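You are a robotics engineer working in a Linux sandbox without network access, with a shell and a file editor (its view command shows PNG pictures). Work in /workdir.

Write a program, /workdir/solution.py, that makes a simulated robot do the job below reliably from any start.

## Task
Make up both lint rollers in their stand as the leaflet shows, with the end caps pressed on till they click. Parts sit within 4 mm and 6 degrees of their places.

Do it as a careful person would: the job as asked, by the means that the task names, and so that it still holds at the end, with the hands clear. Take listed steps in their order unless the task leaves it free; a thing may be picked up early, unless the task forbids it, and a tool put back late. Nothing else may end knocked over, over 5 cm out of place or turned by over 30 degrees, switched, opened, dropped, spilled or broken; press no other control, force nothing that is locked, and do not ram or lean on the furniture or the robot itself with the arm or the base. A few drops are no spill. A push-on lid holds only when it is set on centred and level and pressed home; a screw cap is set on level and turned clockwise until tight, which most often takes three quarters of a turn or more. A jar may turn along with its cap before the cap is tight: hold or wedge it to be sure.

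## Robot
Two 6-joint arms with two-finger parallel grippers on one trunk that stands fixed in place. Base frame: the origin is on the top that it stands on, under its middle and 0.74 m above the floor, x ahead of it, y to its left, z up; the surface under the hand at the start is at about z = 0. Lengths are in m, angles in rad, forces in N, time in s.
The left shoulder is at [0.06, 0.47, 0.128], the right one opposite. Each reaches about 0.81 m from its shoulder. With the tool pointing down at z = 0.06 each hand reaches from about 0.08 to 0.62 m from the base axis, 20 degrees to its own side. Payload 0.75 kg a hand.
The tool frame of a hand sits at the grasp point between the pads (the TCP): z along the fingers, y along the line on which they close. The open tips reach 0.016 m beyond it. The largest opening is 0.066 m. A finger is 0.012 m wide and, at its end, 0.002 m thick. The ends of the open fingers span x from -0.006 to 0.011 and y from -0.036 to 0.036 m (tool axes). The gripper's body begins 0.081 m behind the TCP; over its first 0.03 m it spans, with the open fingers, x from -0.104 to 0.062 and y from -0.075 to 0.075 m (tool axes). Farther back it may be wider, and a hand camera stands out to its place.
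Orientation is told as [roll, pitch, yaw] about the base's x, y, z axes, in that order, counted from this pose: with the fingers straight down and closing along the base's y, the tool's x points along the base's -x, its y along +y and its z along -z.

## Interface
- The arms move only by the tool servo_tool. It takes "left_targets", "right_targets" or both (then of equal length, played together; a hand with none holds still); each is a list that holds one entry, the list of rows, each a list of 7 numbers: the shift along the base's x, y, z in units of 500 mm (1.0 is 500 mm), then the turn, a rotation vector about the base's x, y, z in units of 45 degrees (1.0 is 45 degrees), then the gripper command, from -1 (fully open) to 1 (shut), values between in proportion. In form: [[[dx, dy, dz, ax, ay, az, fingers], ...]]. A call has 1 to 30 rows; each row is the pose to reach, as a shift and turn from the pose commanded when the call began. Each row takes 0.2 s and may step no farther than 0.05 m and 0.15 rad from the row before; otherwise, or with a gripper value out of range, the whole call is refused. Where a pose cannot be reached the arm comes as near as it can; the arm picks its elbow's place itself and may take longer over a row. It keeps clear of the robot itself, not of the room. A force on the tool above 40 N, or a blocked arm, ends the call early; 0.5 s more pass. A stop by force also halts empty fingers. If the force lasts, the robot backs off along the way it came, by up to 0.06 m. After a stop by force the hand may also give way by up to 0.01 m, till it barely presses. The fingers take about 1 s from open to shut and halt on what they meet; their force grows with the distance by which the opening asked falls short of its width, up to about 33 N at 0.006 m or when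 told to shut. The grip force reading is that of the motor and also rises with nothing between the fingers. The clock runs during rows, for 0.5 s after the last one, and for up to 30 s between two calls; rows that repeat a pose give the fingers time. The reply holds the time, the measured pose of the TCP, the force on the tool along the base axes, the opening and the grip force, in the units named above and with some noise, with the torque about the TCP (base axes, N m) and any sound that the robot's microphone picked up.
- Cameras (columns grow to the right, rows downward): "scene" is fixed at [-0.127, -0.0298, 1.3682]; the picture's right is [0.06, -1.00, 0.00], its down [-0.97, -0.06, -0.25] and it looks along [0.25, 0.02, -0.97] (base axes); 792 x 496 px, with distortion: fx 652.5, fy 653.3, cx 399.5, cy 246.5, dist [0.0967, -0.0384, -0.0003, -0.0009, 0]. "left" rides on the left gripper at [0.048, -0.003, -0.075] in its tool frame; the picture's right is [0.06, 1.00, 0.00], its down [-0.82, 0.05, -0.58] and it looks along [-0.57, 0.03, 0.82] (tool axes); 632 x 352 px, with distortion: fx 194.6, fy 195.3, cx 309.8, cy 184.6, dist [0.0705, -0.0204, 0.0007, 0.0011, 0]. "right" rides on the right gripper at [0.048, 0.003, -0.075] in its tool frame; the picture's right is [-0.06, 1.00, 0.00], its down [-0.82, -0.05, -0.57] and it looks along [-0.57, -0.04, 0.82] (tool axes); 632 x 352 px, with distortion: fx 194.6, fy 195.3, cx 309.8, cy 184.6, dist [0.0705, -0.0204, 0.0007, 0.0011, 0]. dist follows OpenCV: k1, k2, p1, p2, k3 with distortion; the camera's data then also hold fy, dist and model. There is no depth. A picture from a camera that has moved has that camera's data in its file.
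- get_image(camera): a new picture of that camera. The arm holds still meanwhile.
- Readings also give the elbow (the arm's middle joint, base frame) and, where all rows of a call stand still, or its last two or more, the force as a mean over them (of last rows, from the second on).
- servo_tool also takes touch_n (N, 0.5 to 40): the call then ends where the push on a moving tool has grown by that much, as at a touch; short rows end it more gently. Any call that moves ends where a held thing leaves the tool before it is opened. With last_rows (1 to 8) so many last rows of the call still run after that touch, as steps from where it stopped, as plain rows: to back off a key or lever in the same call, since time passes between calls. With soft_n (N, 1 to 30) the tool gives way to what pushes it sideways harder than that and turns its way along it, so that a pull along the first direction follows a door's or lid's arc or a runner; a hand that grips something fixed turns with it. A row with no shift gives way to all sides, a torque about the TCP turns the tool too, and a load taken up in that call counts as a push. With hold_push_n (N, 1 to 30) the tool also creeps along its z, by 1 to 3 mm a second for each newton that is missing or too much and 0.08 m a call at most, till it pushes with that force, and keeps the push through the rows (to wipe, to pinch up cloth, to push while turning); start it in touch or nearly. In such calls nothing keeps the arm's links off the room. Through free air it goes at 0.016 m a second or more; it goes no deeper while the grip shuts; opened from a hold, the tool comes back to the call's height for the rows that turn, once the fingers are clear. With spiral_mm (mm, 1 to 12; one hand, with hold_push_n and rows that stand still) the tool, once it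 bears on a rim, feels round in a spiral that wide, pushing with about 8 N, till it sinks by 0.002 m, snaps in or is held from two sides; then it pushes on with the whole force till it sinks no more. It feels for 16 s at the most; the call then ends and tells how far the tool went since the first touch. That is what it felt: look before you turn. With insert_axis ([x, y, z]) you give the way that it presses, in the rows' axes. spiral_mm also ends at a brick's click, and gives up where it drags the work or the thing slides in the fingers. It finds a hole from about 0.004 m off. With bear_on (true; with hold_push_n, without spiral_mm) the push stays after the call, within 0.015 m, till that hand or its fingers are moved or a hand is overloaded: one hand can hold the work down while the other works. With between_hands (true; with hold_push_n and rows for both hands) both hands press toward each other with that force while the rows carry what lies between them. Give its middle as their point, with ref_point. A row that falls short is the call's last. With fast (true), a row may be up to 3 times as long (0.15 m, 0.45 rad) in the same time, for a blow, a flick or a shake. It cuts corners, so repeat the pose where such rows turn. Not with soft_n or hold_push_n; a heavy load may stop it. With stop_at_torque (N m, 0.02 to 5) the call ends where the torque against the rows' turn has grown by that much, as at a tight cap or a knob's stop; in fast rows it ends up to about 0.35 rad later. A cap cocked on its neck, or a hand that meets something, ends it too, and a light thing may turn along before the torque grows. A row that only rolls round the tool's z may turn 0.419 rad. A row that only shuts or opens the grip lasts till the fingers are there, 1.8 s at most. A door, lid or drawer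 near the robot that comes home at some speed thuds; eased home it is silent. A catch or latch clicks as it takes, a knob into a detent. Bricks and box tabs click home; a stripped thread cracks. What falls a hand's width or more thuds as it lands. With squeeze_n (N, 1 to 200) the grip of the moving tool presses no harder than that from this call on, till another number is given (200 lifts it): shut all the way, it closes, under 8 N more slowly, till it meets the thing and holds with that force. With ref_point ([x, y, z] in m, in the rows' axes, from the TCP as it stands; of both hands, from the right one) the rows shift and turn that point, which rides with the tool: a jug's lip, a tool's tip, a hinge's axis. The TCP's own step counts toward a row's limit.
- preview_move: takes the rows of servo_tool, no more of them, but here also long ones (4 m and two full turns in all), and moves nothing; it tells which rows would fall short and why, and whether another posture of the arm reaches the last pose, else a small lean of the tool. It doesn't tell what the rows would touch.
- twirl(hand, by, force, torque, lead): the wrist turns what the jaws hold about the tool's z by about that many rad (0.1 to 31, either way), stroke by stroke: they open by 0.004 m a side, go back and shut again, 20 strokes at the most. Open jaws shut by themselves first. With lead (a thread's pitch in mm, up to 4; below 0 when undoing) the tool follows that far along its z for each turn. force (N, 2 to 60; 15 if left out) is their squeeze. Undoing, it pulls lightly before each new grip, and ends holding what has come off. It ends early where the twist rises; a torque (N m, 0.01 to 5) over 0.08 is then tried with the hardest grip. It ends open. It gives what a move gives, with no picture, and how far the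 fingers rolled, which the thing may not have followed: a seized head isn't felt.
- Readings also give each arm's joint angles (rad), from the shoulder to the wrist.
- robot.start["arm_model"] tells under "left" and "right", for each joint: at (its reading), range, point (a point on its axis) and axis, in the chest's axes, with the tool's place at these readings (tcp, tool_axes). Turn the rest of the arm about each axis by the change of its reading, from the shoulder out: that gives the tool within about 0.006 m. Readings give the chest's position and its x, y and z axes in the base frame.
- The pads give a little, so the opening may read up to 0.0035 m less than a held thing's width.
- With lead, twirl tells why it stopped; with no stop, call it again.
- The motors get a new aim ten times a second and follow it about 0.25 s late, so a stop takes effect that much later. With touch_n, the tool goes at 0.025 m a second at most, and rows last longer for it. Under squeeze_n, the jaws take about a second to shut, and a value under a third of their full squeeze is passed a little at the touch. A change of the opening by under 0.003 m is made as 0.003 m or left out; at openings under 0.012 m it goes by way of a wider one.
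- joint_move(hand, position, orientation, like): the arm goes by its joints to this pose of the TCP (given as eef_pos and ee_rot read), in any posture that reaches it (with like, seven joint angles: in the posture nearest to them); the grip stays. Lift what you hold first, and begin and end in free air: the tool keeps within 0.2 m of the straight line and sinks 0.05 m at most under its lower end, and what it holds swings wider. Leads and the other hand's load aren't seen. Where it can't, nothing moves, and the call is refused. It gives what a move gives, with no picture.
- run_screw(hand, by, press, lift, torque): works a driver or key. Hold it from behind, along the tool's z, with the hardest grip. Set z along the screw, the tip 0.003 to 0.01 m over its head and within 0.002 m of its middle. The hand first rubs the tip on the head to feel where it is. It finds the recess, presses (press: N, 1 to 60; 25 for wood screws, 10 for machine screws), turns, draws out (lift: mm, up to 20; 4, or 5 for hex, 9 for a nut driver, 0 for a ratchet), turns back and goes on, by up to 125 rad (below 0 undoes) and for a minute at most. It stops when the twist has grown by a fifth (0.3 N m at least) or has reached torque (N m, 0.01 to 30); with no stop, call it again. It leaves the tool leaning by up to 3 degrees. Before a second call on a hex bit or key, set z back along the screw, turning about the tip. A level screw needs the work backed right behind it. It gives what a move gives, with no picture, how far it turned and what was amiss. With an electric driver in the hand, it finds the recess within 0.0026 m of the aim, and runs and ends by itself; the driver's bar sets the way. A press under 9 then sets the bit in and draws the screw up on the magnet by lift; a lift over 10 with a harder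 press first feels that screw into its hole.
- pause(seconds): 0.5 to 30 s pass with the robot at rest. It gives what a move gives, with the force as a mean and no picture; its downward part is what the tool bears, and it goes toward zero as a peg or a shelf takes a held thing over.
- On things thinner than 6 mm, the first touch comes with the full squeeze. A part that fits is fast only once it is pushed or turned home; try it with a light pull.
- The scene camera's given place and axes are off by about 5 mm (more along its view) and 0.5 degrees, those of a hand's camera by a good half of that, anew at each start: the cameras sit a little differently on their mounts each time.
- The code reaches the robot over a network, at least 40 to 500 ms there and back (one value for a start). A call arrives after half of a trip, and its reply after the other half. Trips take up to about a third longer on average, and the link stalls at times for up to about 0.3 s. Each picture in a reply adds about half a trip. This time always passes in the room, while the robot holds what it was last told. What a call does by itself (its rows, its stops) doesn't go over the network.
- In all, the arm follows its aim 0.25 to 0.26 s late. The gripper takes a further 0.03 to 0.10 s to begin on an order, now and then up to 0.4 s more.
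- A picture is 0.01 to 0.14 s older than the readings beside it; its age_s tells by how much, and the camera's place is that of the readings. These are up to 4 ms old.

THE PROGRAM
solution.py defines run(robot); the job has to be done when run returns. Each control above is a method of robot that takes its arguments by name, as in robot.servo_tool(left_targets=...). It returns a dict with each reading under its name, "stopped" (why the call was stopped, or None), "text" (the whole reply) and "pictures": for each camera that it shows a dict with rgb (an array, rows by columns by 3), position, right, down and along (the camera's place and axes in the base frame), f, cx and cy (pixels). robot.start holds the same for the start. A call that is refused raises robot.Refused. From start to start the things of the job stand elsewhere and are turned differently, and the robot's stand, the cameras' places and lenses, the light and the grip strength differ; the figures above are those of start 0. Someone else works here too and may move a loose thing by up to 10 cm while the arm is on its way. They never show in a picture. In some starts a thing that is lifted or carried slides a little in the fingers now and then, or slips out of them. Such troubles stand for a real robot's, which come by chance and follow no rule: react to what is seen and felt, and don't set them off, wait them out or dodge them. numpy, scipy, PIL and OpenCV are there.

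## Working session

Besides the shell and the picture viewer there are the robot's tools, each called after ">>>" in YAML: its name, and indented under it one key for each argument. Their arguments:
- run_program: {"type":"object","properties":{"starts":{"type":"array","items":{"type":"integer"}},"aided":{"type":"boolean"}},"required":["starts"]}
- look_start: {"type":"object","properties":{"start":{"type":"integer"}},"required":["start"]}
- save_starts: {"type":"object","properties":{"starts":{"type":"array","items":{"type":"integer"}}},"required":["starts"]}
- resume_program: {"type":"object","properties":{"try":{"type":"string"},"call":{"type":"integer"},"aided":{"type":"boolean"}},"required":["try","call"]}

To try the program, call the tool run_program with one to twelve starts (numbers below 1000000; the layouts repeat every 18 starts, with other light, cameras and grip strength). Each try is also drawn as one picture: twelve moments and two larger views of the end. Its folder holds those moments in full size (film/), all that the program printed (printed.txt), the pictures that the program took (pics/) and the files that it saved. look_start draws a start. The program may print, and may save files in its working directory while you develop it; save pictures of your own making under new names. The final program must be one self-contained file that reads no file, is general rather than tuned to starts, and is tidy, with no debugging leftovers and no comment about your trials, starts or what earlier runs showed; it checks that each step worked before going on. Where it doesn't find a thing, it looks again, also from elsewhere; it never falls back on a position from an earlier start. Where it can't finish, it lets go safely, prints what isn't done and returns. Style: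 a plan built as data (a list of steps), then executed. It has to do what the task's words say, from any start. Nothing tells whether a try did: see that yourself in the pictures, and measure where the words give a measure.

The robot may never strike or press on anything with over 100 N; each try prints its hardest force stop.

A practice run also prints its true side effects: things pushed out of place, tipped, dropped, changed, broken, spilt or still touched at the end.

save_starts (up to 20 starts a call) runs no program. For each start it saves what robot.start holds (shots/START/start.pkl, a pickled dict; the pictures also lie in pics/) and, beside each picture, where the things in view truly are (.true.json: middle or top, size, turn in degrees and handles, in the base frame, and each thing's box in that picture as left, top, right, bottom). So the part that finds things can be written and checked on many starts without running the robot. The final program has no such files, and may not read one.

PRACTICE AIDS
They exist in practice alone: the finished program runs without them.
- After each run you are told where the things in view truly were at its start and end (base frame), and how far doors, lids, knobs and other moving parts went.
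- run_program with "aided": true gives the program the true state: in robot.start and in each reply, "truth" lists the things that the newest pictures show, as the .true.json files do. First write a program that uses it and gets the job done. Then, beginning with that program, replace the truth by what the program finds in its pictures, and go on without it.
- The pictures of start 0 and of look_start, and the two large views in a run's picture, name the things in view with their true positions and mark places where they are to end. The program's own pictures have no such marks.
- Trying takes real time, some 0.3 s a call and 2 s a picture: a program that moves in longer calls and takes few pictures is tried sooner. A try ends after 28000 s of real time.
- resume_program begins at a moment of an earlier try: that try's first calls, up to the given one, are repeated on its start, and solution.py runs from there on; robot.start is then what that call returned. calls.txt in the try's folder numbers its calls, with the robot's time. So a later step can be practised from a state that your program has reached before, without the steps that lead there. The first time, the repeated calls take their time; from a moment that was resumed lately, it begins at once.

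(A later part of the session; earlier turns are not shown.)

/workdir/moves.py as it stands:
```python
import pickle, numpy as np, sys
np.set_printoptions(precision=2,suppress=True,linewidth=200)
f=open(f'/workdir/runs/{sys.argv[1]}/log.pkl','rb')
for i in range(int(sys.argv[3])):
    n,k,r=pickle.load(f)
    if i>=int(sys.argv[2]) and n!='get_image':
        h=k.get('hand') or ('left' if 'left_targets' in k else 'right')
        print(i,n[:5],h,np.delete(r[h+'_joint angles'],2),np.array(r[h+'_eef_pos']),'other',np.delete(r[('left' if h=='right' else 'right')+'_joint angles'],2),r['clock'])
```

```bash
cd /workdir && cat parts/50_arm.py parts/60_planning.py
```

```text
# ---------------------------------------------------------------------------------------------
# One arm: where it truly is, and how to bring its soft joints to a pose
# ---------------------------------------------------------------------------------------------

SAG = np.array([0.0, 3.7, 1.9, 13.0, 10.0, 0.0]) / 1000             # rad per N m of its own weight
FRICTION = np.array([3.2, 16.5, 7.0, 4.2, 5.5, 2.5]) / 1000         # rad that a moving joint trails its command
STIFFNESS = np.array([120.0, 150.0, 300.0, 120.0, 75.0, 75.0])      # N m per rad

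# What lies between the readings and the truth: joint offsets, joint flex, the base's pose, the camera's mount.
OFFSETS, FLEX, BASE, MOUNT = (slice(k, k + 6) for k in (0, 6, 12, 18))
ERROR_SPREAD = np.array([0.025] * 6 + [0.0, 0.005, 0.005, 0.02, 0.02, 0.02]
                        + [0.008, 0.008, 0.003, 0.007, 0.007, 0.007] + [0.003] * 3 + [0.007] * 3)
UNEXPLAINED = np.diag([0.8 * MM] * 3 + [0.15 * DEG] * 3) ** 2


def nudged(T, move):
    return pose(rot(move[..., 3:]) @ T[:3, :3], T[:3, 3] + move[..., :3])


class Arm:
    def __init__(self, robot, side):
        self.robot, self.side, self.sounds, self.setbacks = robot, side, [], 0
        self.shoulder = pose(p=SHOULDER * [1, SIDES[side], 1])
        self.signs = np.array([-SIDES[side], 1, 1, -SIDES[side], 1, -SIDES[side]])
        self.error, self.doubt = np.zeros(24), np.diag(ERROR_SPREAD ** 2)
        self.lead = np.array([-FRICTION, FRICTION])
        self.hand, self.grip, self.held, self.held_width = Frame(pose()), WIDEST, None, 0
        self.take(robot.start)
        self.aim = None
        tool, camera = self.told_tool(self.reading), camera_pose(robot.start["pictures"][side])
        self.told_mount = pose((inv(tool) @ camera)[:3, :3], HAND_CAMERA * [1, SIDES[side], 1])
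        self.told_offset = difference(camera, tool @ self.told_mount)[:3]

    # Where the arm is

    @property
    def base(self):
        return nudged(self.shoulder, self.error[BASE])

    @property
    def mount(self):
        return nudged(self.told_mount, self.error[MOUNT])

    @property
    def joints(self):
        return self.reading + self.deflection(self.reading, self.error)

    @staticmethod
    def deflection(reading, error):
        return error[..., OFFSETS] + error[..., FLEX] * load(reading)

    def reading_for(self, joints):
        return joints - self.deflection(joints - self.deflection(joints, self.error), self.error)

    def told_tool(self, reading):
        return links(self.shoulder, reading)[-1]

    def tool(self, joints):
        return links(self.base, joints)[-1]

    def balls(self):
        """Centres and radii of balls round all of the arm that can get in a camera's way, the shoulder too."""
        centres, radii = body_balls(links(self.base, self.joints), self.opening)
        return np.vstack([centres, (centres[0] + self.base[:3, 3]) / 2]), np.append(radii, 0.06)

    def reach(self, tools):
        """The joint angles for tool poses near the present one."""
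        joints = joints_for(self.base, tools, np.sign(self.joints[4]), margin=0.0)
        if np.isnan(joints).any():
            raise Trouble(f"the {self.side} hand cannot reach on from here")
        return joints

    def take(self, reply):
        """Takes in the readings of a reply."""
        self.opening = reply[f"{self.side}_opening"]
        self.reading = np.delete(reply[f"{self.side}_joint angles"], 2) * self.signs
        R = Rotation.from_euler("xyz", reply[f"{self.side}_ee_rot"]).as_matrix() @ FINGERS_DOWN
        self.read_as(pose(R, reply[f"{self.side}_eef_pos"]))
        self.sounds += [line for line in reply["text"].splitlines() if line.startswith("heard")]
        if reply["stopped"]:
            self.aim = None
            raise Trouble(f"the {self.side} arm stopped: {reply['stopped']}")
        if self.held and self.opening < 0.6 * self.held_width:
            raise Trouble(f"the {self.release().name} slipped from the fingers")

    def hold(self, part):
        self.held, self.held_width = part, self.opening
        part.attach(self.hand)

    def release(self):
        part, self.held = self.held, None
        part.attach(None)
        return part

    def read_as(self, tool):
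        """Brings the joint readings in line with the finer reading of the tool's pose."""
        frames, weight = links(self.shoulder, self.reading), np.array([4, 4, 4, 1, 1, 1])
        slopes = leverage(frames, tool[:3, 3]) * weight
        miss = difference(tool, frames[-1]) * weight
        self.reading = self.reading + np.linalg.solve(slopes @ slopes.T + 0.005 * np.eye(6), slopes @ miss)
        self.hand.T = self.tool(self.joints)

    def camera_model(self, reading):
        """Where the camera should be by what is known of the errors, and how that depends on them."""
        errors = self.error + 1e-6 * np.eye(25, 24, -1)
        tools = links(nudged(self.shoulder, errors[:, BASE]), reading + self.deflection(reading, errors))[-1]
        cameras = tools @ nudged(self.told_mount, errors[:, MOUNT])
        return cameras[0], difference(cameras[1:], cameras[0]).T / 1e-6

    def adrift(self, spread):
        """A twin of the arm that is unsure by so much more where its base stands."""
        twin = copy(self)
        twin.doubt = self.doubt.copy()
        twin.doubt[BASE, BASE] += np.diag([spread, spread, 0, 0, 0, spread]) ** 2
        return twin

    def find_fingers(self, picture):
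        """Learns from the fingers' edges how the camera sits on the hand."""
        view = View(picture)
        view.T = self.told_mount
        fingers = Thing("fingers", pose(), shape=Fingers(self.opening))
        loose = Loose(view, 2.5 * MM, 0.3 * DEG)
        fit = Fit([view], [fingers], [loose]).best_of(2)
        if support([view], fingers)[0] > 0.5:
            self.error[MOUNT] = loose.basis @ fit.x
            self.doubt[MOUNT, MOUNT] = loose.basis @ fit.covariance @ loose.basis

    def view_of(self, picture):
        """A picture of the hand's camera, placed by the readings and with the fingers masked."""
        self.read_as(shifted(camera_pose(picture), -self.told_offset) @ inv(self.told_mount))
        view, fingers = View(picture), Fingers(self.opening)
        view.T, view.reading = self.hand.T @ self.mount, self.reading
        mask = np.zeros(view.free.shape, np.uint8)
        for side in (1, -1):
            corners = view.project(apply(self.hand.T, fingers.place(fingers.corners, side)))
            cv2.fillConvexPoly(mask, cv2.convexHull(corners.astype(np.int32)), 1)
        view.free = cv2.dilate(mask, np.ones((9, 9))) == 0
        return view

    def learn_from(self, views, landmarks, others):
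        """Places fresh views by the landmarks in them, and learns the arm's errors from that (a Kalman update)."""
        expected, slopes = zip(*(self.camera_model(view.reading) for view in views))
        slopes = np.vstack(slopes)
        for view, T in zip(views, expected):
            view.T = T
        coupling = np.linalg.cholesky(slopes @ self.doubt @ slopes.T + np.kron(np.eye(len(views)), UNEXPLAINED))
        fit = Fit(views, landmarks, [Loose(view, 1, 1) for view in views], others, coupling).best_of(len(views))
        shares, counts = np.transpose([support(views, each, others) for each in landmarks])
        if counts[shares > 0.45].sum() < max(15, 0.4 * counts.sum()):
            fit.set(0 * fit.x)
            return False
        gain = self.doubt @ slopes.T @ inv(coupling).T
        self.error = self.error + gain @ fit.x
        self.doubt = self.doubt - gain @ (np.eye(len(fit.x)) - fit.covariance) @ gain.T
        for view in views:
            view.placed = True
            if view.reading is self.reading:
                self.hand.T = view.T @ inv(self.mount)
        return True

    # Moving

    def aim_for(self, reading, way):
        """The command that ends at a reading, each joint coming from below (1), above (-1) or resting (0)."""
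        return reading - SAG * load(reading) + (self.lead[0] * (1 - way) + self.lead[1] * (1 + way)) / 2

    def order(self, control, aim, **arguments):
        try:
            reply = control(**arguments)
        except self.robot.Refused as refusal:
            raise Refusal(f"a move of the {self.side} arm was refused: {refusal}")
        self.aim = aim
        self.take(reply)

    def send(self, aim):
        tool = self.told_tool(aim)
        angles = Rotation.from_matrix(tool[:3, :3] @ FINGERS_DOWN).as_euler("xyz")
        self.order(self.robot.joint_move, aim, hand=self.side, position=tool[:3, 3].tolist(),
                   orientation=angles.tolist(), like=np.insert(aim * self.signs, 2, 0).tolist())

    def move(self, joints):
        """One move by the joints through free air; what it falls short by tells how much they trail."""
        goal = self.reading_for(joints)
        way = np.sign(goal - self.reading) * (np.abs(goal - self.reading) * SWEEP > 0.35 * MM)
        self.send(self.aim_for(goal, way))
        short = np.clip(goal - self.reading, -0.006, 0.006) * np.array([0.6, 0.6, 0.5, 0.3, 0.3, 0.2])
        usual = np.array([-FRICTION, FRICTION])
        self.lead = np.clip(self.lead + short * [way < 0, way > 0], usual - 0.012, usual + 0.012)

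    def follow(self, path):
        """Passes through joint angles, in stages short enough to keep to the straight way between them."""
        for joints in path:
            for stage in np.linspace(self.joints, joints, int(np.abs(joints - self.joints).max() / 0.6) + 2)[1:-1]:
                with suppress(Refusal):
                    self.move(stage)
            self.move(joints)

    def wait(self):
        self.take(self.robot.pause(seconds=2))

    def relax(self):
        """Takes the strain off the joints, so that they do not creep on."""
        self.send(self.aim_for(self.reading, 0))

    def goal_for(self, tools):
        """Joint angles that move the hand, as last seen or read, to these poses."""
        return self.reach(tools @ inv(self.hand.T) @ self.tool(self.joints))

    def settle(self, tool, tolerance, point=np.zeros(3)):
        """Moves till a point of the tool lies within tolerance of where the pose puts it; height counts half."""
        def miss():
            return length((apply(self.hand.T, point) - apply(self.tool(goal), point)) * [1, 1, 0.5])

        goal = self.goal_for(tool)
        for tries_left in range(5, -1, -1):
            self.move(goal)
            if miss() < tolerance or not tries_left:
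                self.relax()
                if miss() < 1.3 * tolerance:
                    break

    def play(self, aims, **options):
        """Sends joint commands as servo rows."""
        if self.aim is None:
            self.relax()
        for done in range(0, len(aims), 30):
            batch = np.array(aims[done:done + 30])
            moves = difference(self.told_tool(batch), self.told_tool(self.aim)) / np.repeat([0.5, 45 * DEG], 3)
            rows = np.column_stack([moves, np.full(len(batch), 1 - 2 * self.grip / WIDEST)])
            self.order(self.robot.servo_tool, batch[-1], **{f"{self.side}_targets": [rows.tolist()]}, **options)

    def glide(self, tool, step):
        """A straight move at one step a row, for the way to and from the work."""
        if self.aim is None:
            self.relax()
        move = difference(tool, self.hand.T)
        count = int(max(length(move[:3]) / step, length(move[3:]) / 0.06)) + 1
        readings = np.array([self.reading, *map(self.reading_for, self.goal_for(between(self.hand.T, tool, count)))])
        ways = np.clip(np.diff(readings, axis=0) * count / 0.001, -1, 1)
        aims = [self.aim_for(reading, way) for reading, way in zip(readings, [ways[0], *ways])]
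        rest = self.aim_for(readings[-1], 0)
        self.play([*self.ramp(self.aim, aims[0]), *aims[1:], aims[-1], aims[-1], *self.ramp(aims[-1], rest)])

    @staticmethod
    def ramp(start, end):
        return np.linspace(start, end, int(np.abs(end - start).max() / 0.012) + 2)[1:]

    def push(self, force, point):
        """Bears on what the tool touches with a force that acts at a point, then eases off again."""
        torque = leverage(links(self.base, self.joints), point)[:, :3] @ force
        strained = self.aim_for(self.reading, np.tanh(torque / 0.5)) + torque / STIFFNESS
        rest = self.aim_for(self.reading, 0)
        self.play([*self.ramp(rest, strained), strained, strained, strained, *self.ramp(strained, rest)[::-2][::-1]])

    def set_grip(self, opening, squeeze=200):
        if opening != self.grip:
            if self.aim is None:
                self.relax()
            self.grip = opening
            self.play([self.aim] * 2, squeeze_n=squeeze)
# ---------------------------------------------------------------------------------------------
# Planning: where to grip, where to watch from, and how to get there
# ---------------------------------------------------------------------------------------------

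STANDOFF = 0.055    # how far back along the fingers a grip is approached from, and left
LIFT = 0.045
HOVER = 0.020
SLACK = 0.003       # how much of the planned room a grip may lose by coming out a little differently
SPINS = spun(2, np.arange(0, 360, 15) * DEG)


def parked(arm):
    return np.array([-0.3 * SIDES[arm.side], -0.3, 1.8, 0.0, 1.2, 0.0])


def as_obstacle(arm, joints):
    return Thing("arm", pose(), shape=Balls(*body_balls(links(arm.base, joints), arm.opening)))


def gap(balls, things):
    """How near each set of balls comes to any of the things."""
    centres, radii = balls
    return np.concatenate([np.minimum.reduce([(thing.distance(batch) - radii).min(-1) for thing in things])
                           for batch in np.array_split(centres, centres.size // 60000 + 1)])


def backed(tools, by):
    return tools @ pose(p=-Z * by)


def route(arm, goal, obstacles, detour, margin=0.025):
    """Joint angles to pass through, so that the arm and what it holds keep clear of the obstacles."""
    def clearance(joints):
        frames = links(arm.base, joints)
        centres, radii = body_balls(frames, arm.opening)
        if arm.held:
            carried = arm.held.shape.balls()
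            centres = np.hstack([centres, apply_each(frames[-1] @ arm.held.T, carried[:, :3])])
            radii = np.append(radii, carried[:, 3])
        upper, hand = len(UPPER_ARM_BALLS), len(UPPER_ARM_BALLS) + len(FOREARM_BALLS)
        own = length(centres[:, :upper, None] - centres[:, None, hand:]) - radii[:upper, None] - radii[hand:]
        return np.minimum(gap((centres, radii), obstacles), own.min((1, 2)))

    def roomy(joints):
        from_ends = cdist(joints * SWEEP, ends * SWEEP)
        return clearance(joints) >= np.minimum((at_ends - 2 * MM + 0.08 * from_ends).min(1), margin)

    def passable(a, b):
        return roomy(np.linspace(a, b, int(length((b - a) * SWEEP) / 0.008) + 2)).all()

    ends = np.array([arm.joints, goal])
    at_ends = np.minimum(clearance(ends), 0.6 * margin)
    if not detour and passable(*ends):
        return [goal]
    share = np.clip(random.uniform(-0.4, 1.4, (500, 1)), 0, 1)
    vias = ends[0] + share * (goal - ends[0]) + random.normal(size=(500, 6)) * random.uniform(0.05, 0.6, (500, 1))
    vias = np.clip(vias, LOWEST + 0.15, HIGHEST - 0.15)
    vias = vias[(np.abs(vias[:, 4]) > 0.15) & (vias[:, 2] > 0.5)]
    nodes = np.vstack([ends, vias[roomy(vias)][:150]])
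    costs, tried = cdist(nodes * SWEEP, nodes * SWEEP) ** 1.2 + 0.04, set()
    costs[0, 1] = costs[1, 0] = 0
    for _ in range(600):
        totals, towards = dijkstra(costs, indices=1, return_predecessors=True)
        if np.isinf(totals[0]):
            break
        path = [0]
        while path[-1] != 1:
            a, b = path[-1], towards[path[-1]]
            if (a, b) not in tried and not passable(nodes[a], nodes[b]):
                costs[a, b] = costs[b, a] = 0
                break
            tried.add((a, b))
            path.append(b)
        else:
            return nodes[path[1:]]
    if margin > 0.015:
        return route(arm, goal, obstacles, detour, margin / 2)
    raise Trouble(f"no clear way for the {arm.side} arm")


def rate(arm, ways, opening, obstacles, close_by=(), slack=0):
    """Joint angles and costs for candidate ways of the tool (..., poses along the way, 4, 4), with either bend of
    the wrist as a new first axis. Obstacles are given room where there is any; things close by are just not touched.
    After setbacks the costs are shuffled a little, so that the same way is not chosen again and again."""
    joints = np.stack([joints_for(arm.base, ways, bend) for bend in (1, -1)])
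    costs = np.full(joints.shape[:-2], np.inf)
    usable = np.ptp(joints, axis=-2).max(-1) < 1.1
    if usable.any():
        balls = body_balls(links(arm.base, joints[usable]), opening)
        room = gap(balls, obstacles).min(-1)
        fits = (room > 3 * MM - slack) & (gap(balls, close_by).min(-1) > MM - slack if close_by else True)
        elbow, wrist = joints[usable][..., 2], np.abs(joints[usable][..., 3:])
        cost = (8 * np.maximum(1 - room / 0.02, 0) ** 2 + 6 * np.maximum(1 - wrist[..., 1].min(-1) / 0.6, 0) ** 2
                + 0.15 * (wrist[..., ::2] ** 2).sum(-1).max(-1) + 12 * np.maximum(1.25 - elbow.min(-1), 0) ** 2)
        costs[usable] = np.where(fits, cost + random.uniform(0, arm.setbacks, cost.shape), np.inf)
    return joints, costs


# Where a part may be gripped, best first: height on it and depth beyond the TCP (mm) and, under a flange, the steepest
# slope of the fingers that clears it (degrees). Then their best slope, and the squeeze (N).
Place = namedtuple("Place", "height depth steepest", defaults=[90])
Grips = namedtuple("Grips", "places slope squeeze")
GRIPS = {
    "pink handle": Grips([(57, 7, 25), (108, 3), (130, 3)], 25, 30),
    "white handle": Grips([(75, 4, 25), (66, 7, 35)], 25, 30),
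    "short roll": Grips([(36, 3), (52, 3)], 40, 6),
    "long roll": Grips([(52, 3), (70, 3), (88, 3)], 40, 4.5),
    "spool": Grips([(52, 3), (70, 3), (90, 3)], 40, 25),
    "pink cap": Grips([(10, 11), (12, 10), (13, 8)], 55, 30),
    "white cap": Grips([(10, 11), (12, 10), (13, 8)], 55, 30),
    "cover": Grips([(60, 3), (85, 3), (115, 3)], 35, 8),
}
SLOPES = (5, 15, 25, 35, 45, 55, 70, 88)
REVERSIBLE = ("short roll", "long roll", "spool")

Transfer = namedtuple("Transfer", "cost arm reverse grip joints")


def grip_poses(name, any_grip):
    """Tool poses in the part's frame, and their costs. For fitting, the hand's camera has to be toward its foot."""
    grips, poses, costs = GRIPS[name], [], []
    for (rank, place), slope in product(enumerate(Place(*place) for place in grips.places), SLOPES):
        if slope <= place.steepest:
            tool, height = backed(spun(1, (90 + slope) * DEG), place.depth * MM), place.height * MM
            tools = [shifted(tool, Z * height)]
            if any_grip:
                mirrored = height if name.endswith("handle") else PARTS[name].height - height
                tools += [shifted(spun(0, np.pi) @ tool, Z * mirrored)]
                tools += [tool @ spun(2, np.pi) for tool in tools]
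            poses += tools
            costs += [0.6 * rank + ((slope - grips.slope) / 20) ** 2] * len(tools)
    return np.array(poses), np.array(costs)


def opening_for(part):
    return min(2 * part.shape.radius_at(GRIPS[part.name].places[0][0] * MM) + 0.022, WIDEST)


def reversal(part):
    return shifted(spun(0, np.pi), Z * part.shape.height)


def ways_down(tools, travel):
    """The ways that come down to these poses from over travel above them, and then draw back."""
    rises = np.linspace(travel + HOVER, 0, 4)
    return np.stack([*(shifted(tools, Z * rise) for rise in rises), backed(tools, STANDOFF)], -3)


def cheapest(joints, costs, lack):
    if np.isinf(costs.min()):
        raise Trouble(lack)
    return joints[np.unravel_index(costs.argmin(), costs.shape)]


def plan_transfer(arm, part, seat, travel, obstacles, ground, beneath, any_grip):
    """The best way for an arm to take a part, such that it can bring it down by travel into the pose seat; or None."""
    grips, grip_costs = grip_poses(part.name, any_grip)
    grips, opening = SPINS @ grips[:, None], opening_for(part)
    give_joints, give_costs = rate(arm, ways_down(seat @ grips, travel), opening, obstacles, [*ground, *beneath])
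    transfers = []
    for reverse in (False, True) if part.name in REVERSIBLE and part.axis[2] < 0.7 and not any_grip else (False,):
        tools = (part.world @ reversal(part) if reverse else part.world) @ grips
        ways = [*(backed(tools, by) for by in np.linspace(STANDOFF, 0, 4)), shifted(tools, Z * LIFT)]
        take_joints, take_costs = rate(arm, np.stack(ways, -3), opening, [*obstacles, *beneath], [*ground, part])
        change = take_joints[:, None, :, :, None, -1] - give_joints[None, :, :, None, :, 0]
        costs = (take_costs[:, None, :, :, None] + give_costs[None, :, :, None, :] + grip_costs[:, None, None]
                 + np.nan_to_num(length(change * SWEEP)))
        bend, _, kind, spin, _ = np.unravel_index(costs.argmin(), costs.shape)
        if np.isfinite(costs.min()):
            transfers.append(Transfer(costs.min(), arm, reverse, grips[kind, spin], take_joints[bend, kind, spin, 0]))
    return min(transfers, key=first, default=None)


def plan_give(arm, seat, travel, obstacles, close_by):
    """Joint angles along the best way to bring what the arm holds down by travel into the pose seat."""
    ways = ways_down(seat @ SPINS @ inv(arm.held.T), travel)
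    joints, costs = rate(arm, ways, opening_for(arm.held), obstacles, close_by, SLACK)
    costs += np.nan_to_num(length((joints[..., 0, :] - arm.joints) * SWEEP))
    return cheapest(joints, costs, f"there is no room to put the {arm.held.name} down as it is held")


def viewpoints(arm, point, distance, slope, sides, obstacles):
    """Joint angles from which the hand's camera sees a point between the open fingers, and their costs: it is to look
    from about the distance and the slope (degrees) given, and from one of the sides (level directions)."""
    distances, slopes, headings = np.array(list(product(
        distance * np.array([0.85, 1, 1.2, 1.5, 2]), slope + np.array([-15, 0, 15, 30]), range(0, 360, 15)))).T
    turns = spun(2, headings * DEG) @ spun(1, (125 + slopes) * DEG)
    cameras = turns @ arm.mount
    eyes = point - cameras[:, :3, 2] * distances[:, None]
    joints, costs = rate(arm, shifted(turns, eyes - cameras[:, :3, 3])[:, None], WIDEST, obstacles)
    sight = point + unit(eyes - point)[:, None] * np.linspace(0.05, distances, 12).T[:, :, None]
    costs += 4 * np.abs(np.log(distances / distance)) + ((slopes - slope) / 20) ** 2
    costs += 6 * np.clip(1 - gap((sight, 0.0), obstacles) / 0.015, 0, 1)
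    facing = (unit(flat(eyes - point)) @ unit(flat(sides)).T).max(1)
    return joints[..., 0, :], costs + 4 * (1 - facing * np.abs(facing))
```

```bash
cd /workdir && sed -n 112,140p runs/027_start161/out.txt | cut -c1-330; python3 moves.py 027_start161 150 190 | cut -c1-260
```

```text
146     servo right 277.2 F [-0.7, 4.0, -5.8] open 0.0541 0.2  
147 look right [-0.3  0.1 -0.4 -1.7  1.   1.7] True [[0.48, 37.0], [0.53, 21.0]]
147 sight pink cap [ 0.5  0.1 -0.1] [ 0.  0.  1.] 0.77 115
147       vs truth pink cap [ 3.7 -1.3 -0.8] true tilt 0 [0.008, 0.024]
149 at grip [ 0.6  0.7  0.7  1.4 -3.1 -2.2]
150     servo right 282.9 F [1.1, 2.0, -0.4] open 0.0314 31.9  
151     servo right 286.8 F [0.2, 1.6, 0.0] open 0.0314 32.1  
162 look left [-1.6  1.  -0.4  2.2  2.1 -3.8] True [[0.69, 65.0], [0.78, 113.0]]
163 look right [-0.4 -0.2 -0.3 -0.1 -0.8  2.2] True [[0.93, 36.0], [0.78, 88.0]]
163 measure pink cap foot [ -0.7  -0.5 177.6] tilt [ 0.   0.2] change [ 0.3  0.1 -1.1  1.   9.4 -0.7] like 0.74 0.77 0.62 0.73 [[0.68, 60.0], [0.79, 82.0]] handle [ 0.3  0.4  0. ] [ 0.1  0.1]
163       vs truth pink cap [ 6.5 -5.7  0.6] true tilt 0 [0.193, 0.209]
163       vs truth pink handle [ 7.  -5.4 -0.5] true tilt 0 [0.016, 0.171]
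163       vs truth short roll [ 7.1 -5.2 -0. ] true tilt 0 [0.096, 0.16]
163       vs truth stand [ 8.  -4.9 -0. ] true tilt 0 [0.008, 0.054]
164 TROUBLE a move of the right arm was refused: it found no way there; nothing moved
167 look left [-1.6  1.  -0.2  1.8  1.1 -2.9] True [[0.68, 65.0], [0.8, 109.0]]
168 look right [-0.4 -0.1 -0.4  0.1 -1.   2.5] True [[0.92, 36.0], [0.79, 88.0]]
184 TROUBLE the left arm refuses every way
187 look left [ 0.3  0.1 -0.1  2.  -1.5 -2.1] True [[0.76, 65.0], [0.79, 81.0]]
188 look right [-0.2 -0.6  0.4 -0.5  0.4  1.5] True [[0.91, 31.0], [0.65, 61.0]]
201 look right [-0.2  0.  -0.   0.3 -0.3 -0.2] True [[0.64, 37.0], [0.79, 5.0]]
202     servo right 374.9 F [0.2, 2.2, 0.1] open 0.0314 31.9  
203     servo right 376.6 F [-1.0, 7.8, -0.2] open 0.0544 0.0  
204     servo right 380.3 F [-0.2, 3.0, 0.4] open 0.0544 0.0  
205 plan pink cap right 1.91 slope 55.0 h 19.01 [ 1.7  0.2  2.  -0.5  1.4  2.4]
208 look right [-0.4 -0.4 -0.   0.2 -0.1 -0.8] True [[0.34, 45.0], [0.4, 8.0]]
208 sight pink cap [ 0.9 -0.1 -0.4] [ 0. -0.  1.] 0.77 82
208       vs truth pink cap [ 2.5 -2.3 -1.2] true tilt 0 [0.008, 0.024]
209     servo right 391.5 F [1.4, -4.2, -1.8] open 0.0544 0.1  
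150 servo right [ 1.75  0.03  2.45 -0.95  0.78  2.06] [ 0.12 -0.18  0.03] other [ 0.26 -0.31  1.81  0.01  1.29  0.04] 282.9
151 servo right [ 1.75 -0.1   2.39 -0.83  0.91  1.88] [ 0.12 -0.18  0.07] other [ 0.26 -0.31  1.81  0.01  1.29  0.04] 286.8
152 joint right [ 1.58 -0.08  2.11 -0.65  0.83  1.29] [ 0.14 -0.1   0.13] other [ 0.26 -0.31  1.81  0.01  1.29  0.04] 288.7
153 joint right [ 1.41 -0.05  1.82 -0.47  0.75  0.71] [ 0.19 -0.03  0.22] other [ 0.26 -0.31  1.81  0.01  1.29  0.04] 290.4
154 joint right [ 1.31 -0.01  1.77 -0.33  0.74  0.43] [ 0.22 -0.03  0.22] other [ 0.26 -0.31  1.81  0.01  1.29  0.04] 291.9
156 joint right [ 1.21  0.04  1.7  -0.17  0.76  0.13] [ 0.25 -0.02  0.21] other [ 0.26 -0.31  1.81  0.01  1.29  0.04] 294.2
157 joint left [ 0.61 -0.16  1.87 -0.1   1.18  0.42] [0.36 0.28 0.2 ] other [ 1.21  0.04  1.7  -0.17  0.76  0.13] 296.3
158 joint left [ 0.96 -0.02  1.93 -0.21  1.07  0.81] [0.3  0.19 0.14] other [ 1.21  0.04  1.7  -0.17  0.76  0.13] 298.0
159 joint left [ 1.24  0.03  1.84 -0.43  0.95  0.92] [0.26 0.09 0.16] other [ 1.21  0.04  1.7  -0.17  0.76  0.13] 299.5
161 joint left [ 1.38  0.05  1.8  -0.54  0.88  0.95] [0.23 0.04 0.18] other [ 1.21  0.04  1.7  -0.17  0.76  0.13] 301.7
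165 pause right [ 1.21  0.05  1.69 -0.17  0.76  0.13] [ 0.26 -0.02  0.22] other [ 1.38  0.05  1.8  -0.55  0.87  0.96] 310.4
169 joint left [ 1.1  -0.02  1.96 -0.45  0.92  1.06] [0.3  0.15 0.15] other [ 1.2   0.05  1.69 -0.17  0.76  0.13] 315.5
170 joint left [ 0.86 -0.09  1.9  -0.36  1.09  0.72] [0.35 0.23 0.18] other [ 1.2   0.05  1.69 -0.17  0.76  0.13] 317.0
171 joint left [ 0.63 -0.17  1.83 -0.27  1.27  0.4 ] [0.37 0.3  0.22] other [ 1.2   0.05  1.69 -0.17  0.76  0.13] 318.5
172 joint left [ 0.27 -0.3   1.81  0.02  1.29  0.03] [0.38 0.38 0.26] other [ 1.2   0.05  1.69 -0.17  0.76  0.13] 320.2
173 joint right [ 1.15  0.07  1.7  -0.04  0.65 -0.05] [ 0.27 -0.01  0.22] other [ 0.26 -0.3   1.81  0.02  1.29  0.03] 321.7
174 joint right [ 1.1   0.07  1.67  0.14  0.74 -0.38] [ 0.27 -0.02  0.21] other [ 0.26 -0.3   1.81  0.02  1.29  0.03] 323.1
176 joint right [ 1.04  0.08  1.66  0.35  0.86 -0.79] [ 0.26 -0.03  0.21] other [ 0.26 -0.31  1.81  0.02  1.29  0.03] 325.5
177 joint left [ 0.54 -0.22  1.72 -0.1   1.27  0.4 ] [0.38 0.3  0.27] other [ 1.04  0.08  1.66  0.36  0.86 -0.79] 328.7
178 joint left [ 1.01 -0.05  1.56 -0.48  1.26  0.83] [0.36 0.16 0.28] other [ 1.04  0.08  1.65  0.36  0.87 -0.79] 330.5
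179 joint left [ 1.53  0.18  1.45 -0.68  1.44  1.36] [0.2  0.05 0.24] other [ 1.04  0.08  1.65  0.36  0.87 -0.79] 332.3
181 joint left [ 1.51  0.26  1.44 -0.73  1.4   1.5 ] [0.22 0.03 0.22] other [ 1.04  0.08  1.65  0.36  0.87 -0.79] 335.3
183 joint left [ 1.53  0.27  1.46 -0.81  1.43  1.5 ] [0.22 0.04 0.21] other [ 1.03  0.09  1.65  0.36  0.87 -0.79] 338.9
185 pause right [ 1.03  0.09  1.65  0.36  0.87 -0.79] [ 0.26 -0.03  0.21] other [ 1.53  0.27  1.47 -0.81  1.43  1.5 ] 343.3
189 joint left [ 1.41  0.16  1.48 -0.45  1.5   1.41] [0.21 0.08 0.21] other [ 1.03  0.09  1.65  0.36  0.87 -0.79] 350.3
```

```bash
cd /workdir && cat parts/75_bench.py parts/40_kinematics.py; grep -n "^16[0-5]\|^15[4-6]\|^18[0-4]\|^17[4-6]" runs/027_start161/calls.txt | cut -c1-250
```

```text
# ---------------------------------------------------------------------------------------------
# The bench: what is known to stand where, and looking for it
# ---------------------------------------------------------------------------------------------


def post(name, T, *hull):
    return Thing(name, T, shape=Lathe([(z, radius) for *ends, radius in hull for z in ends], (), ANY, hull=hull))


TABLE = Thing("table", pose(), shape=Box([-2, -2, -1], [2, 2, 0]))
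# The robot's fixed parts, and the bounds that keep its arms over its own footprint and below its head.
BODY = [post("mast", axis_pose([0, 0, 0.03], [-0.167, 0, 0.544]), (0, 570, 35)), post("foot", pose(), (0, 100, 53)),
        *(post("turret", pose(p=SHOULDER * [1, side, 0]), (0, 22, 112), (22, 160, 75)) for side in SIDES.values())]
BOUNDS = [Thing("bound", pose(), shape=Box(low, high))
          for low, high in (([-2, 0.58, -1], [2, 2, 2]), ([-2, -2, -1], [2, -0.58, 2]), ([-2, -2, 0.62], [2, 2, 2]))]
# While something has not been found, the arms stay high and near.
UNSEEN = [Thing("unseen", pose(), shape=Box([near, -0.55, -1], [2, 0.55, top]))
          for near, top in ((0.05, 0.15), (0.46, 0.28), (0.59, 2))]
# Where the left hand looks over the bench from: place, heading and forward tilt (degrees); the right one mirrors it.
LOOKOUTS = np.array([(0.34, 0.26, 0.31, 0, 20), (0.14, 0.12, 0.31, -5, 3), (0.26, 0.12, 0.31, 0, 7),
                     (0.36, 0.22, 0.31, -75, 10), (0.36, 0.42, 0.31, -75, 0)])
# What lies in the tub and what props the leaflet up.
BULK = {"tub": Box([-0.125, -0.095, 0], [0.125, 0.095, 0.135]), "leaflet": Box([0.002, -0.21, 0], [0.1, 0.21, 0.3])}


def listed(names):
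    return ", the ".join(sorted(names))


def fixtures_by(thing):
    """What stays behind where a thing is first seen: the rests under a handle, the wall behind the leaflet."""
    if thing.name.endswith("handle"):
        rest, heading = Box([-0.007, -0.022, 0], [0.007, 0.022, 0.037]), spun(2, np.arctan2(*thing.axis[1::-1]))
        places = thing.at(0.016), thing.at(thing.shape.height - 0.022)
        return [Thing("rest", shifted(heading, flat(place)), shape=rest) for place in places]
    if thing.name == "leaflet":
        return [Thing("wall", pose(p=thing.at(0)), shape=Box([0.21, -2, -1], [2, 2, 2]))]
    return []


class Bench:
    def __init__(self, robot):
        self.robot = robot
        self.found, self.fixtures, self.outlines, self.seats, self.false_alarms = {}, {}, {}, {}, set()
        self.scene_pose, self.surveys = camera_pose(robot.start["pictures"]["scene"]), 0
        self.arms = [Arm(robot, side) for side in SIDES]
        for arm in self.arms:
            arm.find_fingers(robot.start["pictures"][arm.side])

    def other(self, arm):
        return self.arms[arm is self.arms[0]]

    @property
    def board(self):
        return self.found["board"]

    @property
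    def stand(self):
        return self.found["stand"]

    @property
    def ground(self):
        return [TABLE, self.board]

    @property
    def loose(self):
        return [thing for thing in self.found.values() if thing is not self.board and not thing.parent]

    @property
    def things(self):
        return self.along_with(self.found.values())

    def along_with(self, things):
        """The things with all that belongs to them, and the robot's fixed parts."""
        bulk = [Thing(thing.name, pose(), thing, BULK[thing.name]) for thing in things if thing.name in BULK]
        return [*things, *bulk, *sum(self.fixtures.values(), []), *BODY]

    def obstacles(self, *but):
        unseen = UNSEEN if len(self.found) < len(SHAPES) else []
        return [thing for thing in (*BOUNDS, TABLE, *self.things, *unseen) if thing not in but]

    def go(self, arm, joints, wary=False):
        """Brings an arm to joint angles, by a detour where it refuses the straight way. If wary, it looks before the
        last stretch whether things are still where they were."""
        if np.abs(joints - arm.joints).max() < 0.03:
            return
        other = self.other(arm)
        obstacles = [*self.obstacles(arm.held), as_obstacle(other, other.joints)]
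        for detour in (False, True, True, True):
            path = [arm.joints, *route(arm, joints, obstacles, detour)]
            with suppress(Refusal):
                arm.follow(path[1:-1])
                if wary:
                    stretch = length((path[-2] - joints) * SWEEP)
                    arm.follow([joints + (path[-2] - joints) * 0.08 / stretch] if stretch > 0.11 else [])
                    self.check()
                return arm.follow([joints])
        raise Trouble(f"the {arm.side} arm refuses every way")

    def park(self, arm):
        self.go(arm, parked(arm))

    def picture(self, camera):
        return self.robot.get_image(camera=camera)["pictures"][camera]

    def glance(self, arm, picture=None):
        view = arm.view_of(picture or self.picture(arm.side))
        view.robot_balls = self.other(arm).balls()
        return view

    def look(self, arm):
        view = self.glance(arm)
        was = view.T  # dev
        landmarks = [thing for name, thing in self.found.items() if not thing.parent and name not in ("tub", "cover")]
        if not arm.learn_from([view], landmarks, self.things):
            arm.learn_from([view], [thing for thing in landmarks if thing is not self.stand], self.things)
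        note("look", arm.side, difference(view.T, was) * 1e3, view.placed, [np.round(support([view], t, self.things), 2).tolist() for t in (self.board, self.stand)])  # dev
        return view

    def overview(self, picture=None):
        view = View(picture or self.picture("scene"))
        centres, radii = map(np.concatenate, zip(*(arm.balls() for arm in self.arms)))
        view.T, view.placed, view.robot_balls = self.scene_pose, True, (centres, radii + 0.015)
        return view

    def tour(self, arm, scatter):
        """Views of the bench from an arm's lookouts, or from near them; a hand that is not free looks from its rest."""
        lookouts = LOOKOUTS + scatter * random.uniform(-1, 1, LOOKOUTS.shape) * [0.04, 0.05, 0.01, 25, 10]
        *places, headings, tilts = (lookouts * [1, SIDES[arm.side], 1, SIDES[arm.side] * DEG, DEG]).T
        tools = shifted(spun(2, headings) @ spun(1, np.pi - tilts), np.transpose(places))
        joints, costs = rate(arm, tools[:, None], WIDEST, self.obstacles())
        views = []
        for lookout in (*joints[0, (costs[0] < 5) & (arm.held is None), 0], parked(arm)):
            self.go(arm, lookout)
            views.append(self.glance(arm))
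        return views

    def find_board(self, scene, tours):
        """Finds the board roughly by its colour, then by where the hands' views of it put the two shoulders."""
        images = {view: against_ground(view, BODY, None) for view in (scene, *sum(tours, []))}
        for _, rough in candidates(images, "board", *RESTS["board"], None):
            arms = [arm.adrift(0.025) for arm in self.arms]
            if all(arm.learn_from(views, [Thing("board", rough)], BODY) for arm, views in zip(arms, tours)):
                left, right = (flat(arm.base[:3, 3]) for arm in arms)
                trunk = pose(rot(swing(Y, left - right)), (left + right) / 2) @ pose(p=-X * SHOULDER)
                self.found["board"] = Thing("board", inv(trunk) @ rough)
                return self.place_scene(scene, [self.board])

    def place_scene(self, scene, landmarks):
        pivot = apply(inv(scene.T), self.board.at(0))
        Fit([scene], landmarks, [Loose(scene, (4 + 5 * length(pivot)) * MM, 0.6 * DEG, pivot)], self.things).best_of(3)
        self.scene_pose = scene.T

    def place(self, scene, tours):
        """Brings the views into one frame by the board; tells whether that worked."""
        if not self.found:
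            self.find_board(scene, tours)
        return self.found and all(arm.learn_from(views, [self.board], self.things)
                                  for arm, views in zip(self.arms, tours))

    def gone(self, views, things):
        """The names of those of the things that the views do not show where they were."""
        def amiss(thing):
            share, count = likeness([view for view in views if view.placed], thing, self.things)
            if share < 0.45 and count > 30: note("low", thing.name, share, count)  # dev
            return count > 30 and share < 0.3

        return {thing.name for thing in things if amiss(thing)}

    def moved(self, scene, *close_views):
        """The names of the things that have left their places since the last survey."""
        missing = {name for name, outline in self.outlines.items() if vanished(outline, scene, self.things)}
        return missing - self.false_alarms | self.gone(close_views, [self.stand])

    def check(self, *close_views):
        moved = self.moved(self.overview(), *close_views)
        if moved:
            raise Trouble(f"the {listed(moved)} has been moved")

    def search(self, scene, views, lost):
        """Looks for the lost things in the views; gives the names of those that it does not find."""
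        def sure():
            return [thing for thing in self.found.values()
                    if not any(thing.rides_on(self.found.get(name)) for name in lost)]

        for name in [name for name in RESTS if name in lost]:
            known, last_seen = self.along_with(sure()), self.found[name] if name in self.outlines else None
            thing = locate([scene, *views], name, known, self.board, last_seen)
            if not thing and name in self.seats:
                thing = dropped_into(self.seats[name], [scene, *views], known)
            if thing:
                note("found", name, thing.at(0) * 1e3, thing.axis, sorted(round(r[0], 2) for r in locate.results)[::-1][:5])  # dev
                if name == "stand" and thing.T[:, 0] @ self.found.get(name, thing).T[:, 0] < 0:
                    thing.T = thing.T @ spun(2, np.pi)
                self.fixtures.setdefault(name, fixtures_by(thing))
                entry = self.found.setdefault(name, thing)
                entry.T, entry.parent = thing.T, thing.parent
                lost = lost - {name}
            if thing and name not in PARTS:
                self.place_scene(scene, sure())
        return lost

    def survey(self, lost):
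        """Looks over the bench till the lost things are found, each time from other places."""
        for _ in range(5):
            for arm in self.arms[::-1]:
                self.park(arm)
            tours, scene = [self.tour(arm, min(self.surveys, 1)) for arm in self.arms], self.overview()
            self.surveys += 1
            if self.place(scene, tours):
                views = sum(tours, [])
                lost = self.search(scene, views, lost - {"board"} | self.gone([scene, *views], self.loose))
                if lost <= BULK.keys() & self.found:
                    self.outlines = {thing.name: Outline(scene, thing, self.things) for thing in self.loose}
                    return
        raise Trouble(f"the {listed(lost or {'board'})} cannot be found")

    def look_again(self, lost):
        """Sees what can be seen from where the hands are, so as not to brush what has moved; then surveys."""
        scene, views = self.overview(), [self.look(arm) for arm in self.arms]
        were = {name: self.found[name].at(0) for name in self.moved(scene, *views)}
        lost = lost.union(were)
        if lost:
            self.search(scene, views, lost)
            self.survey(lost)
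        self.false_alarms |= {name for name, was in were.items() if length(self.found[name].at(0) - was) < 6 * MM}
# ---------------------------------------------------------------------------------------------
# The arm's build. Joint angles may be stacked along any leading axes.
# ---------------------------------------------------------------------------------------------

SIDES = {"left": 1.0, "right": -1.0}
SHOULDER = np.array([0.06, 0.47, 0.128])
UPPER_ARM, FOREARM, HAND = np.array([0.05955, 0.0, 0.3]), 0.3, 0.1997
CHAIN = [(pose(), 2), (pose(), 1), (shifted(spun(1, -90 * DEG), UPPER_ARM), 1), (pose(p=X * FOREARM), 0),
         (pose(), 1), (pose(), 0)]
TOOL = shifted(spun(1, 90 * DEG), X * HAND)
HAND_CAMERA = np.array([0.0475, -0.0028, -0.0753])
FINGERS_DOWN = np.diag([-1.0, 1.0, -1.0])
LOWEST = np.array([-3.054, -1.815, 0.035, -3.054, -1.833, -3.054])
HIGHEST = np.array([3.054, 1.222, 3.107, 3.054, 2.199, 3.054])
WIDEST = 0.066
SWEEP = np.array([0.5, 0.5, 0.45, 0.2, 0.25, 0.13])     # about how far the hand sweeps for a radian of each joint
MASSES = [(1, UPPER_ARM / 2, 0.8), (2, X * 0.15, 0.85), (5, np.array([0.08, 0.0, 0.01]), 0.75)]

# Balls (x, y, z, radius) that enclose each link; those of a finger are counted from its inner face.
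UPPER_ARM_BALLS = MM * np.array([(0, 0, 160, 42), (0, 0, 220, 42), (0, 0, 285, 42), (60, 0, 300, 72)])
FOREARM_BALLS = MM * np.array([(75, 0, 0, 50), (130, 0, 0, 45), (185, 0, 0, 45), (240, 0, 0, 45), (295, 0, 0, 47)])
GRIPPER_BALLS = MM * np.array([(0, 0, -160, 44), (0, 0, -122, 44), (-82, 0, -113, 37), (-50, 0, -122, 30),
                               (53, 0, -84, 30), (32, 0, -105, 22),
                               *((x, y, -92, 21) for x in (-9, 9) for y in (-58, -35, -12, 12, 35, 58))])
FINGER_BALLS = MM * np.array([(side * x, y, z, radius) for side in (-1, 1) for x, y, z, radius in (
    (3, 1.5, 13.5, 2.5), (4, 3, 6, 3), (5, 5, -1, 4.5), (7, 7.5, -10, 5.5), (9, 10, -20, 7), (12, 13, -31, 8.5),
    (15, 16, -43, 11), (9, 22, -62, 15), (8, 24, -76, 16))])


def links(base, joints):
    """The frames of the six links, then the tool's."""
    frames = []
    for k, (offset, axis) in enumerate(CHAIN):
        base = base @ offset @ spun(axis, joints[..., k])
        frames.append(base)
    return [*frames, base @ TOOL]


def joints_for(base, tool, bend, margin=0.15):
    """The angles that put the tool at a pose, the wrist bent down (1) or up (-1); NaN where it is out of reach."""
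    wrist = inv(base) @ tool @ inv(TOOL)
    x, y, z = np.moveaxis(wrist[..., :3, 3], -1, 0)
    upper, skew = length(UPPER_ARM), np.arctan2(UPPER_ARM[0], UPPER_ARM[2])
    cosine = (x * x + y * y + z * z - upper ** 2 - FOREARM ** 2) / (2 * upper * FOREARM)
    elbow = np.arccos(np.clip(cosine, -1, 1))
    waist = np.arctan2(y, x)
    lean = np.arctan2(np.hypot(x, y), z) - np.arctan2(FOREARM * np.sin(elbow), upper + FOREARM * np.cos(elbow))
    M = spun(1, 90 * DEG - lean - elbow) @ spun(2, -waist) @ wrist
    joints = np.stack(np.broadcast_arrays(
        waist, lean - skew, elbow + skew, np.arctan2(bend * M[..., 1, 0], -bend * M[..., 2, 0]),
        bend * np.arccos(np.clip(M[..., 0, 0], -1, 1)), np.arctan2(bend * M[..., 0, 1], bend * M[..., 0, 2])), -1)
    within = (elbow > 0.1 + 2 * margin) & ((joints > LOWEST + margin) & (joints < HIGHEST - margin)).all(-1)
    return np.where(within[..., None], joints, np.nan)


def leverage(frames, point):
    """For each joint, a row: how a point that rides on the tool shifts, and how it turns."""
    axes = np.array([frame[:3, axis] for frame, (_, axis) in zip(frames, CHAIN)])
    return np.hstack([np.cross(axes, point - np.array(frames)[:6, :3, 3]), axes])


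def load(joints):
    """The torque that the arm's own weight puts on each joint."""
    frames = links(pose(), joints)
    return sum(-9.81 * mass * leverage(frames, apply(frames[link], centre))[:, 2] * (np.arange(6) <= link)
               for link, centre, mass in MASSES)


def body_balls(frames, opening):
    """Centres and radii of the balls of a whole arm, from the shoulder out."""
    finger = FINGER_BALLS + [0, opening / 2, 0, 0]
    groups = [(1, UPPER_ARM_BALLS), (2, FOREARM_BALLS), (6, GRIPPER_BALLS), (6, finger), (6, finger * [1, -1, 1, 1])]
    return (np.concatenate([apply_each(frames[link], balls[:, :3]) for link, balls in groups], -2),
            np.concatenate([balls[:, 3] for _, balls in groups]))
154:154 291.9 s joint_move
155:155 292.4 s get_image
156:156 294.2 s joint_move
160:160 300.0 s get_image
161:161 301.7 s joint_move
162:162 302.3 s get_image
163:163 303.3 s get_image
164:164 306.6 s get_image
165:165 310.4 s pause
174:174 323.1 s joint_move
175:175 323.6 s get_image
176:176 325.5 s joint_move
180:180 332.9 s get_image
181:181 335.3 s joint_move
182:182 335.8 s get_image
183:183 338.9 s joint_move
184:184 339.4 s get_image
```

```bash
cd /workdir && cat moves.py; ls runs/027_start161 runs/027_start161/film | head -40; for d in runs/02[0-7]_*; do n=$(grep -c -i "refus" $d/calls.txt); echo -n "$(basename $d):$n "; done
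```

```text
import pickle, numpy as np, sys
np.set_printoptions(precision=2,suppress=True,linewidth=200)
f=open(f'/workdir/runs/{sys.argv[1]}/log.pkl','rb')
for i in range(int(sys.argv[3])):
    n,k,r=pickle.load(f)
    if i>=int(sys.argv[2]) and n!='get_image':
        h=k.get('hand') or ('left' if 'left_targets' in k else 'right')
        print(i,n[:5],h,np.delete(r[h+'_joint angles'],2),np.array(r[h+'_eef_pos']),'other',np.delete(r[('left' if h=='right' else 'right')+'_joint angles'],2),r['clock'])
runs/027_start161:
calls.txt
dump
film
film.png
log.pkl
out.txt
pics
printed.txt
snaps
solution.py
state_037_0.pkl
state_089_1.pkl
state_137_2.pkl
state_240_3.pkl
state_291_4.pkl
state_341_5.pkl
state_397_6.pkl
state_438_7.pkl

runs/027_start161/film:
00_0s.png
01_88s.png
02_194s.png
03_307s.png
04_405s.png
05_490s.png
06_585s.png
07_687s.png
08_757s.png
09_793s.png
10_863s.png
11_928s.png
020_start118:0 020_start119:0 020_start120:0 020_start121:0 020_start122:0 020_start123:0 020_start124:0 020_start125:0 020_start126:0 020_start127:0 020_start128:0 020_start130:0 021_start131:0 021_start132:0 021_start133:0 021_start134:0 021_start135:0 021_start136:0 022_start200:0 022_start201:0 022_start202:0 022_start203:0 023_start134:0 023_start135:0 023_start137:0 023_start138:0 024_start137:0 024_start139:0 024_start140:0 024_start141:0 024_start142:0 025_start139:0 025_start140:0 025_start141:0 025_start142:0 026_start143:0 026_start144:0 026_start145:0 026_start146:0 026_start147:0 026_start148:0 026_start149:0 026_start150:0 026_start151:0 026_start152:0 026_start153:0 026_start203:0 027_start154:0 027_start155:0 027_start156:0 027_start157:0 027_start158:0 027_start159:0 027_start160:0 027_start161:0 027_start162:0 027_start163:0 027_start164:0 027_start165:0 
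```

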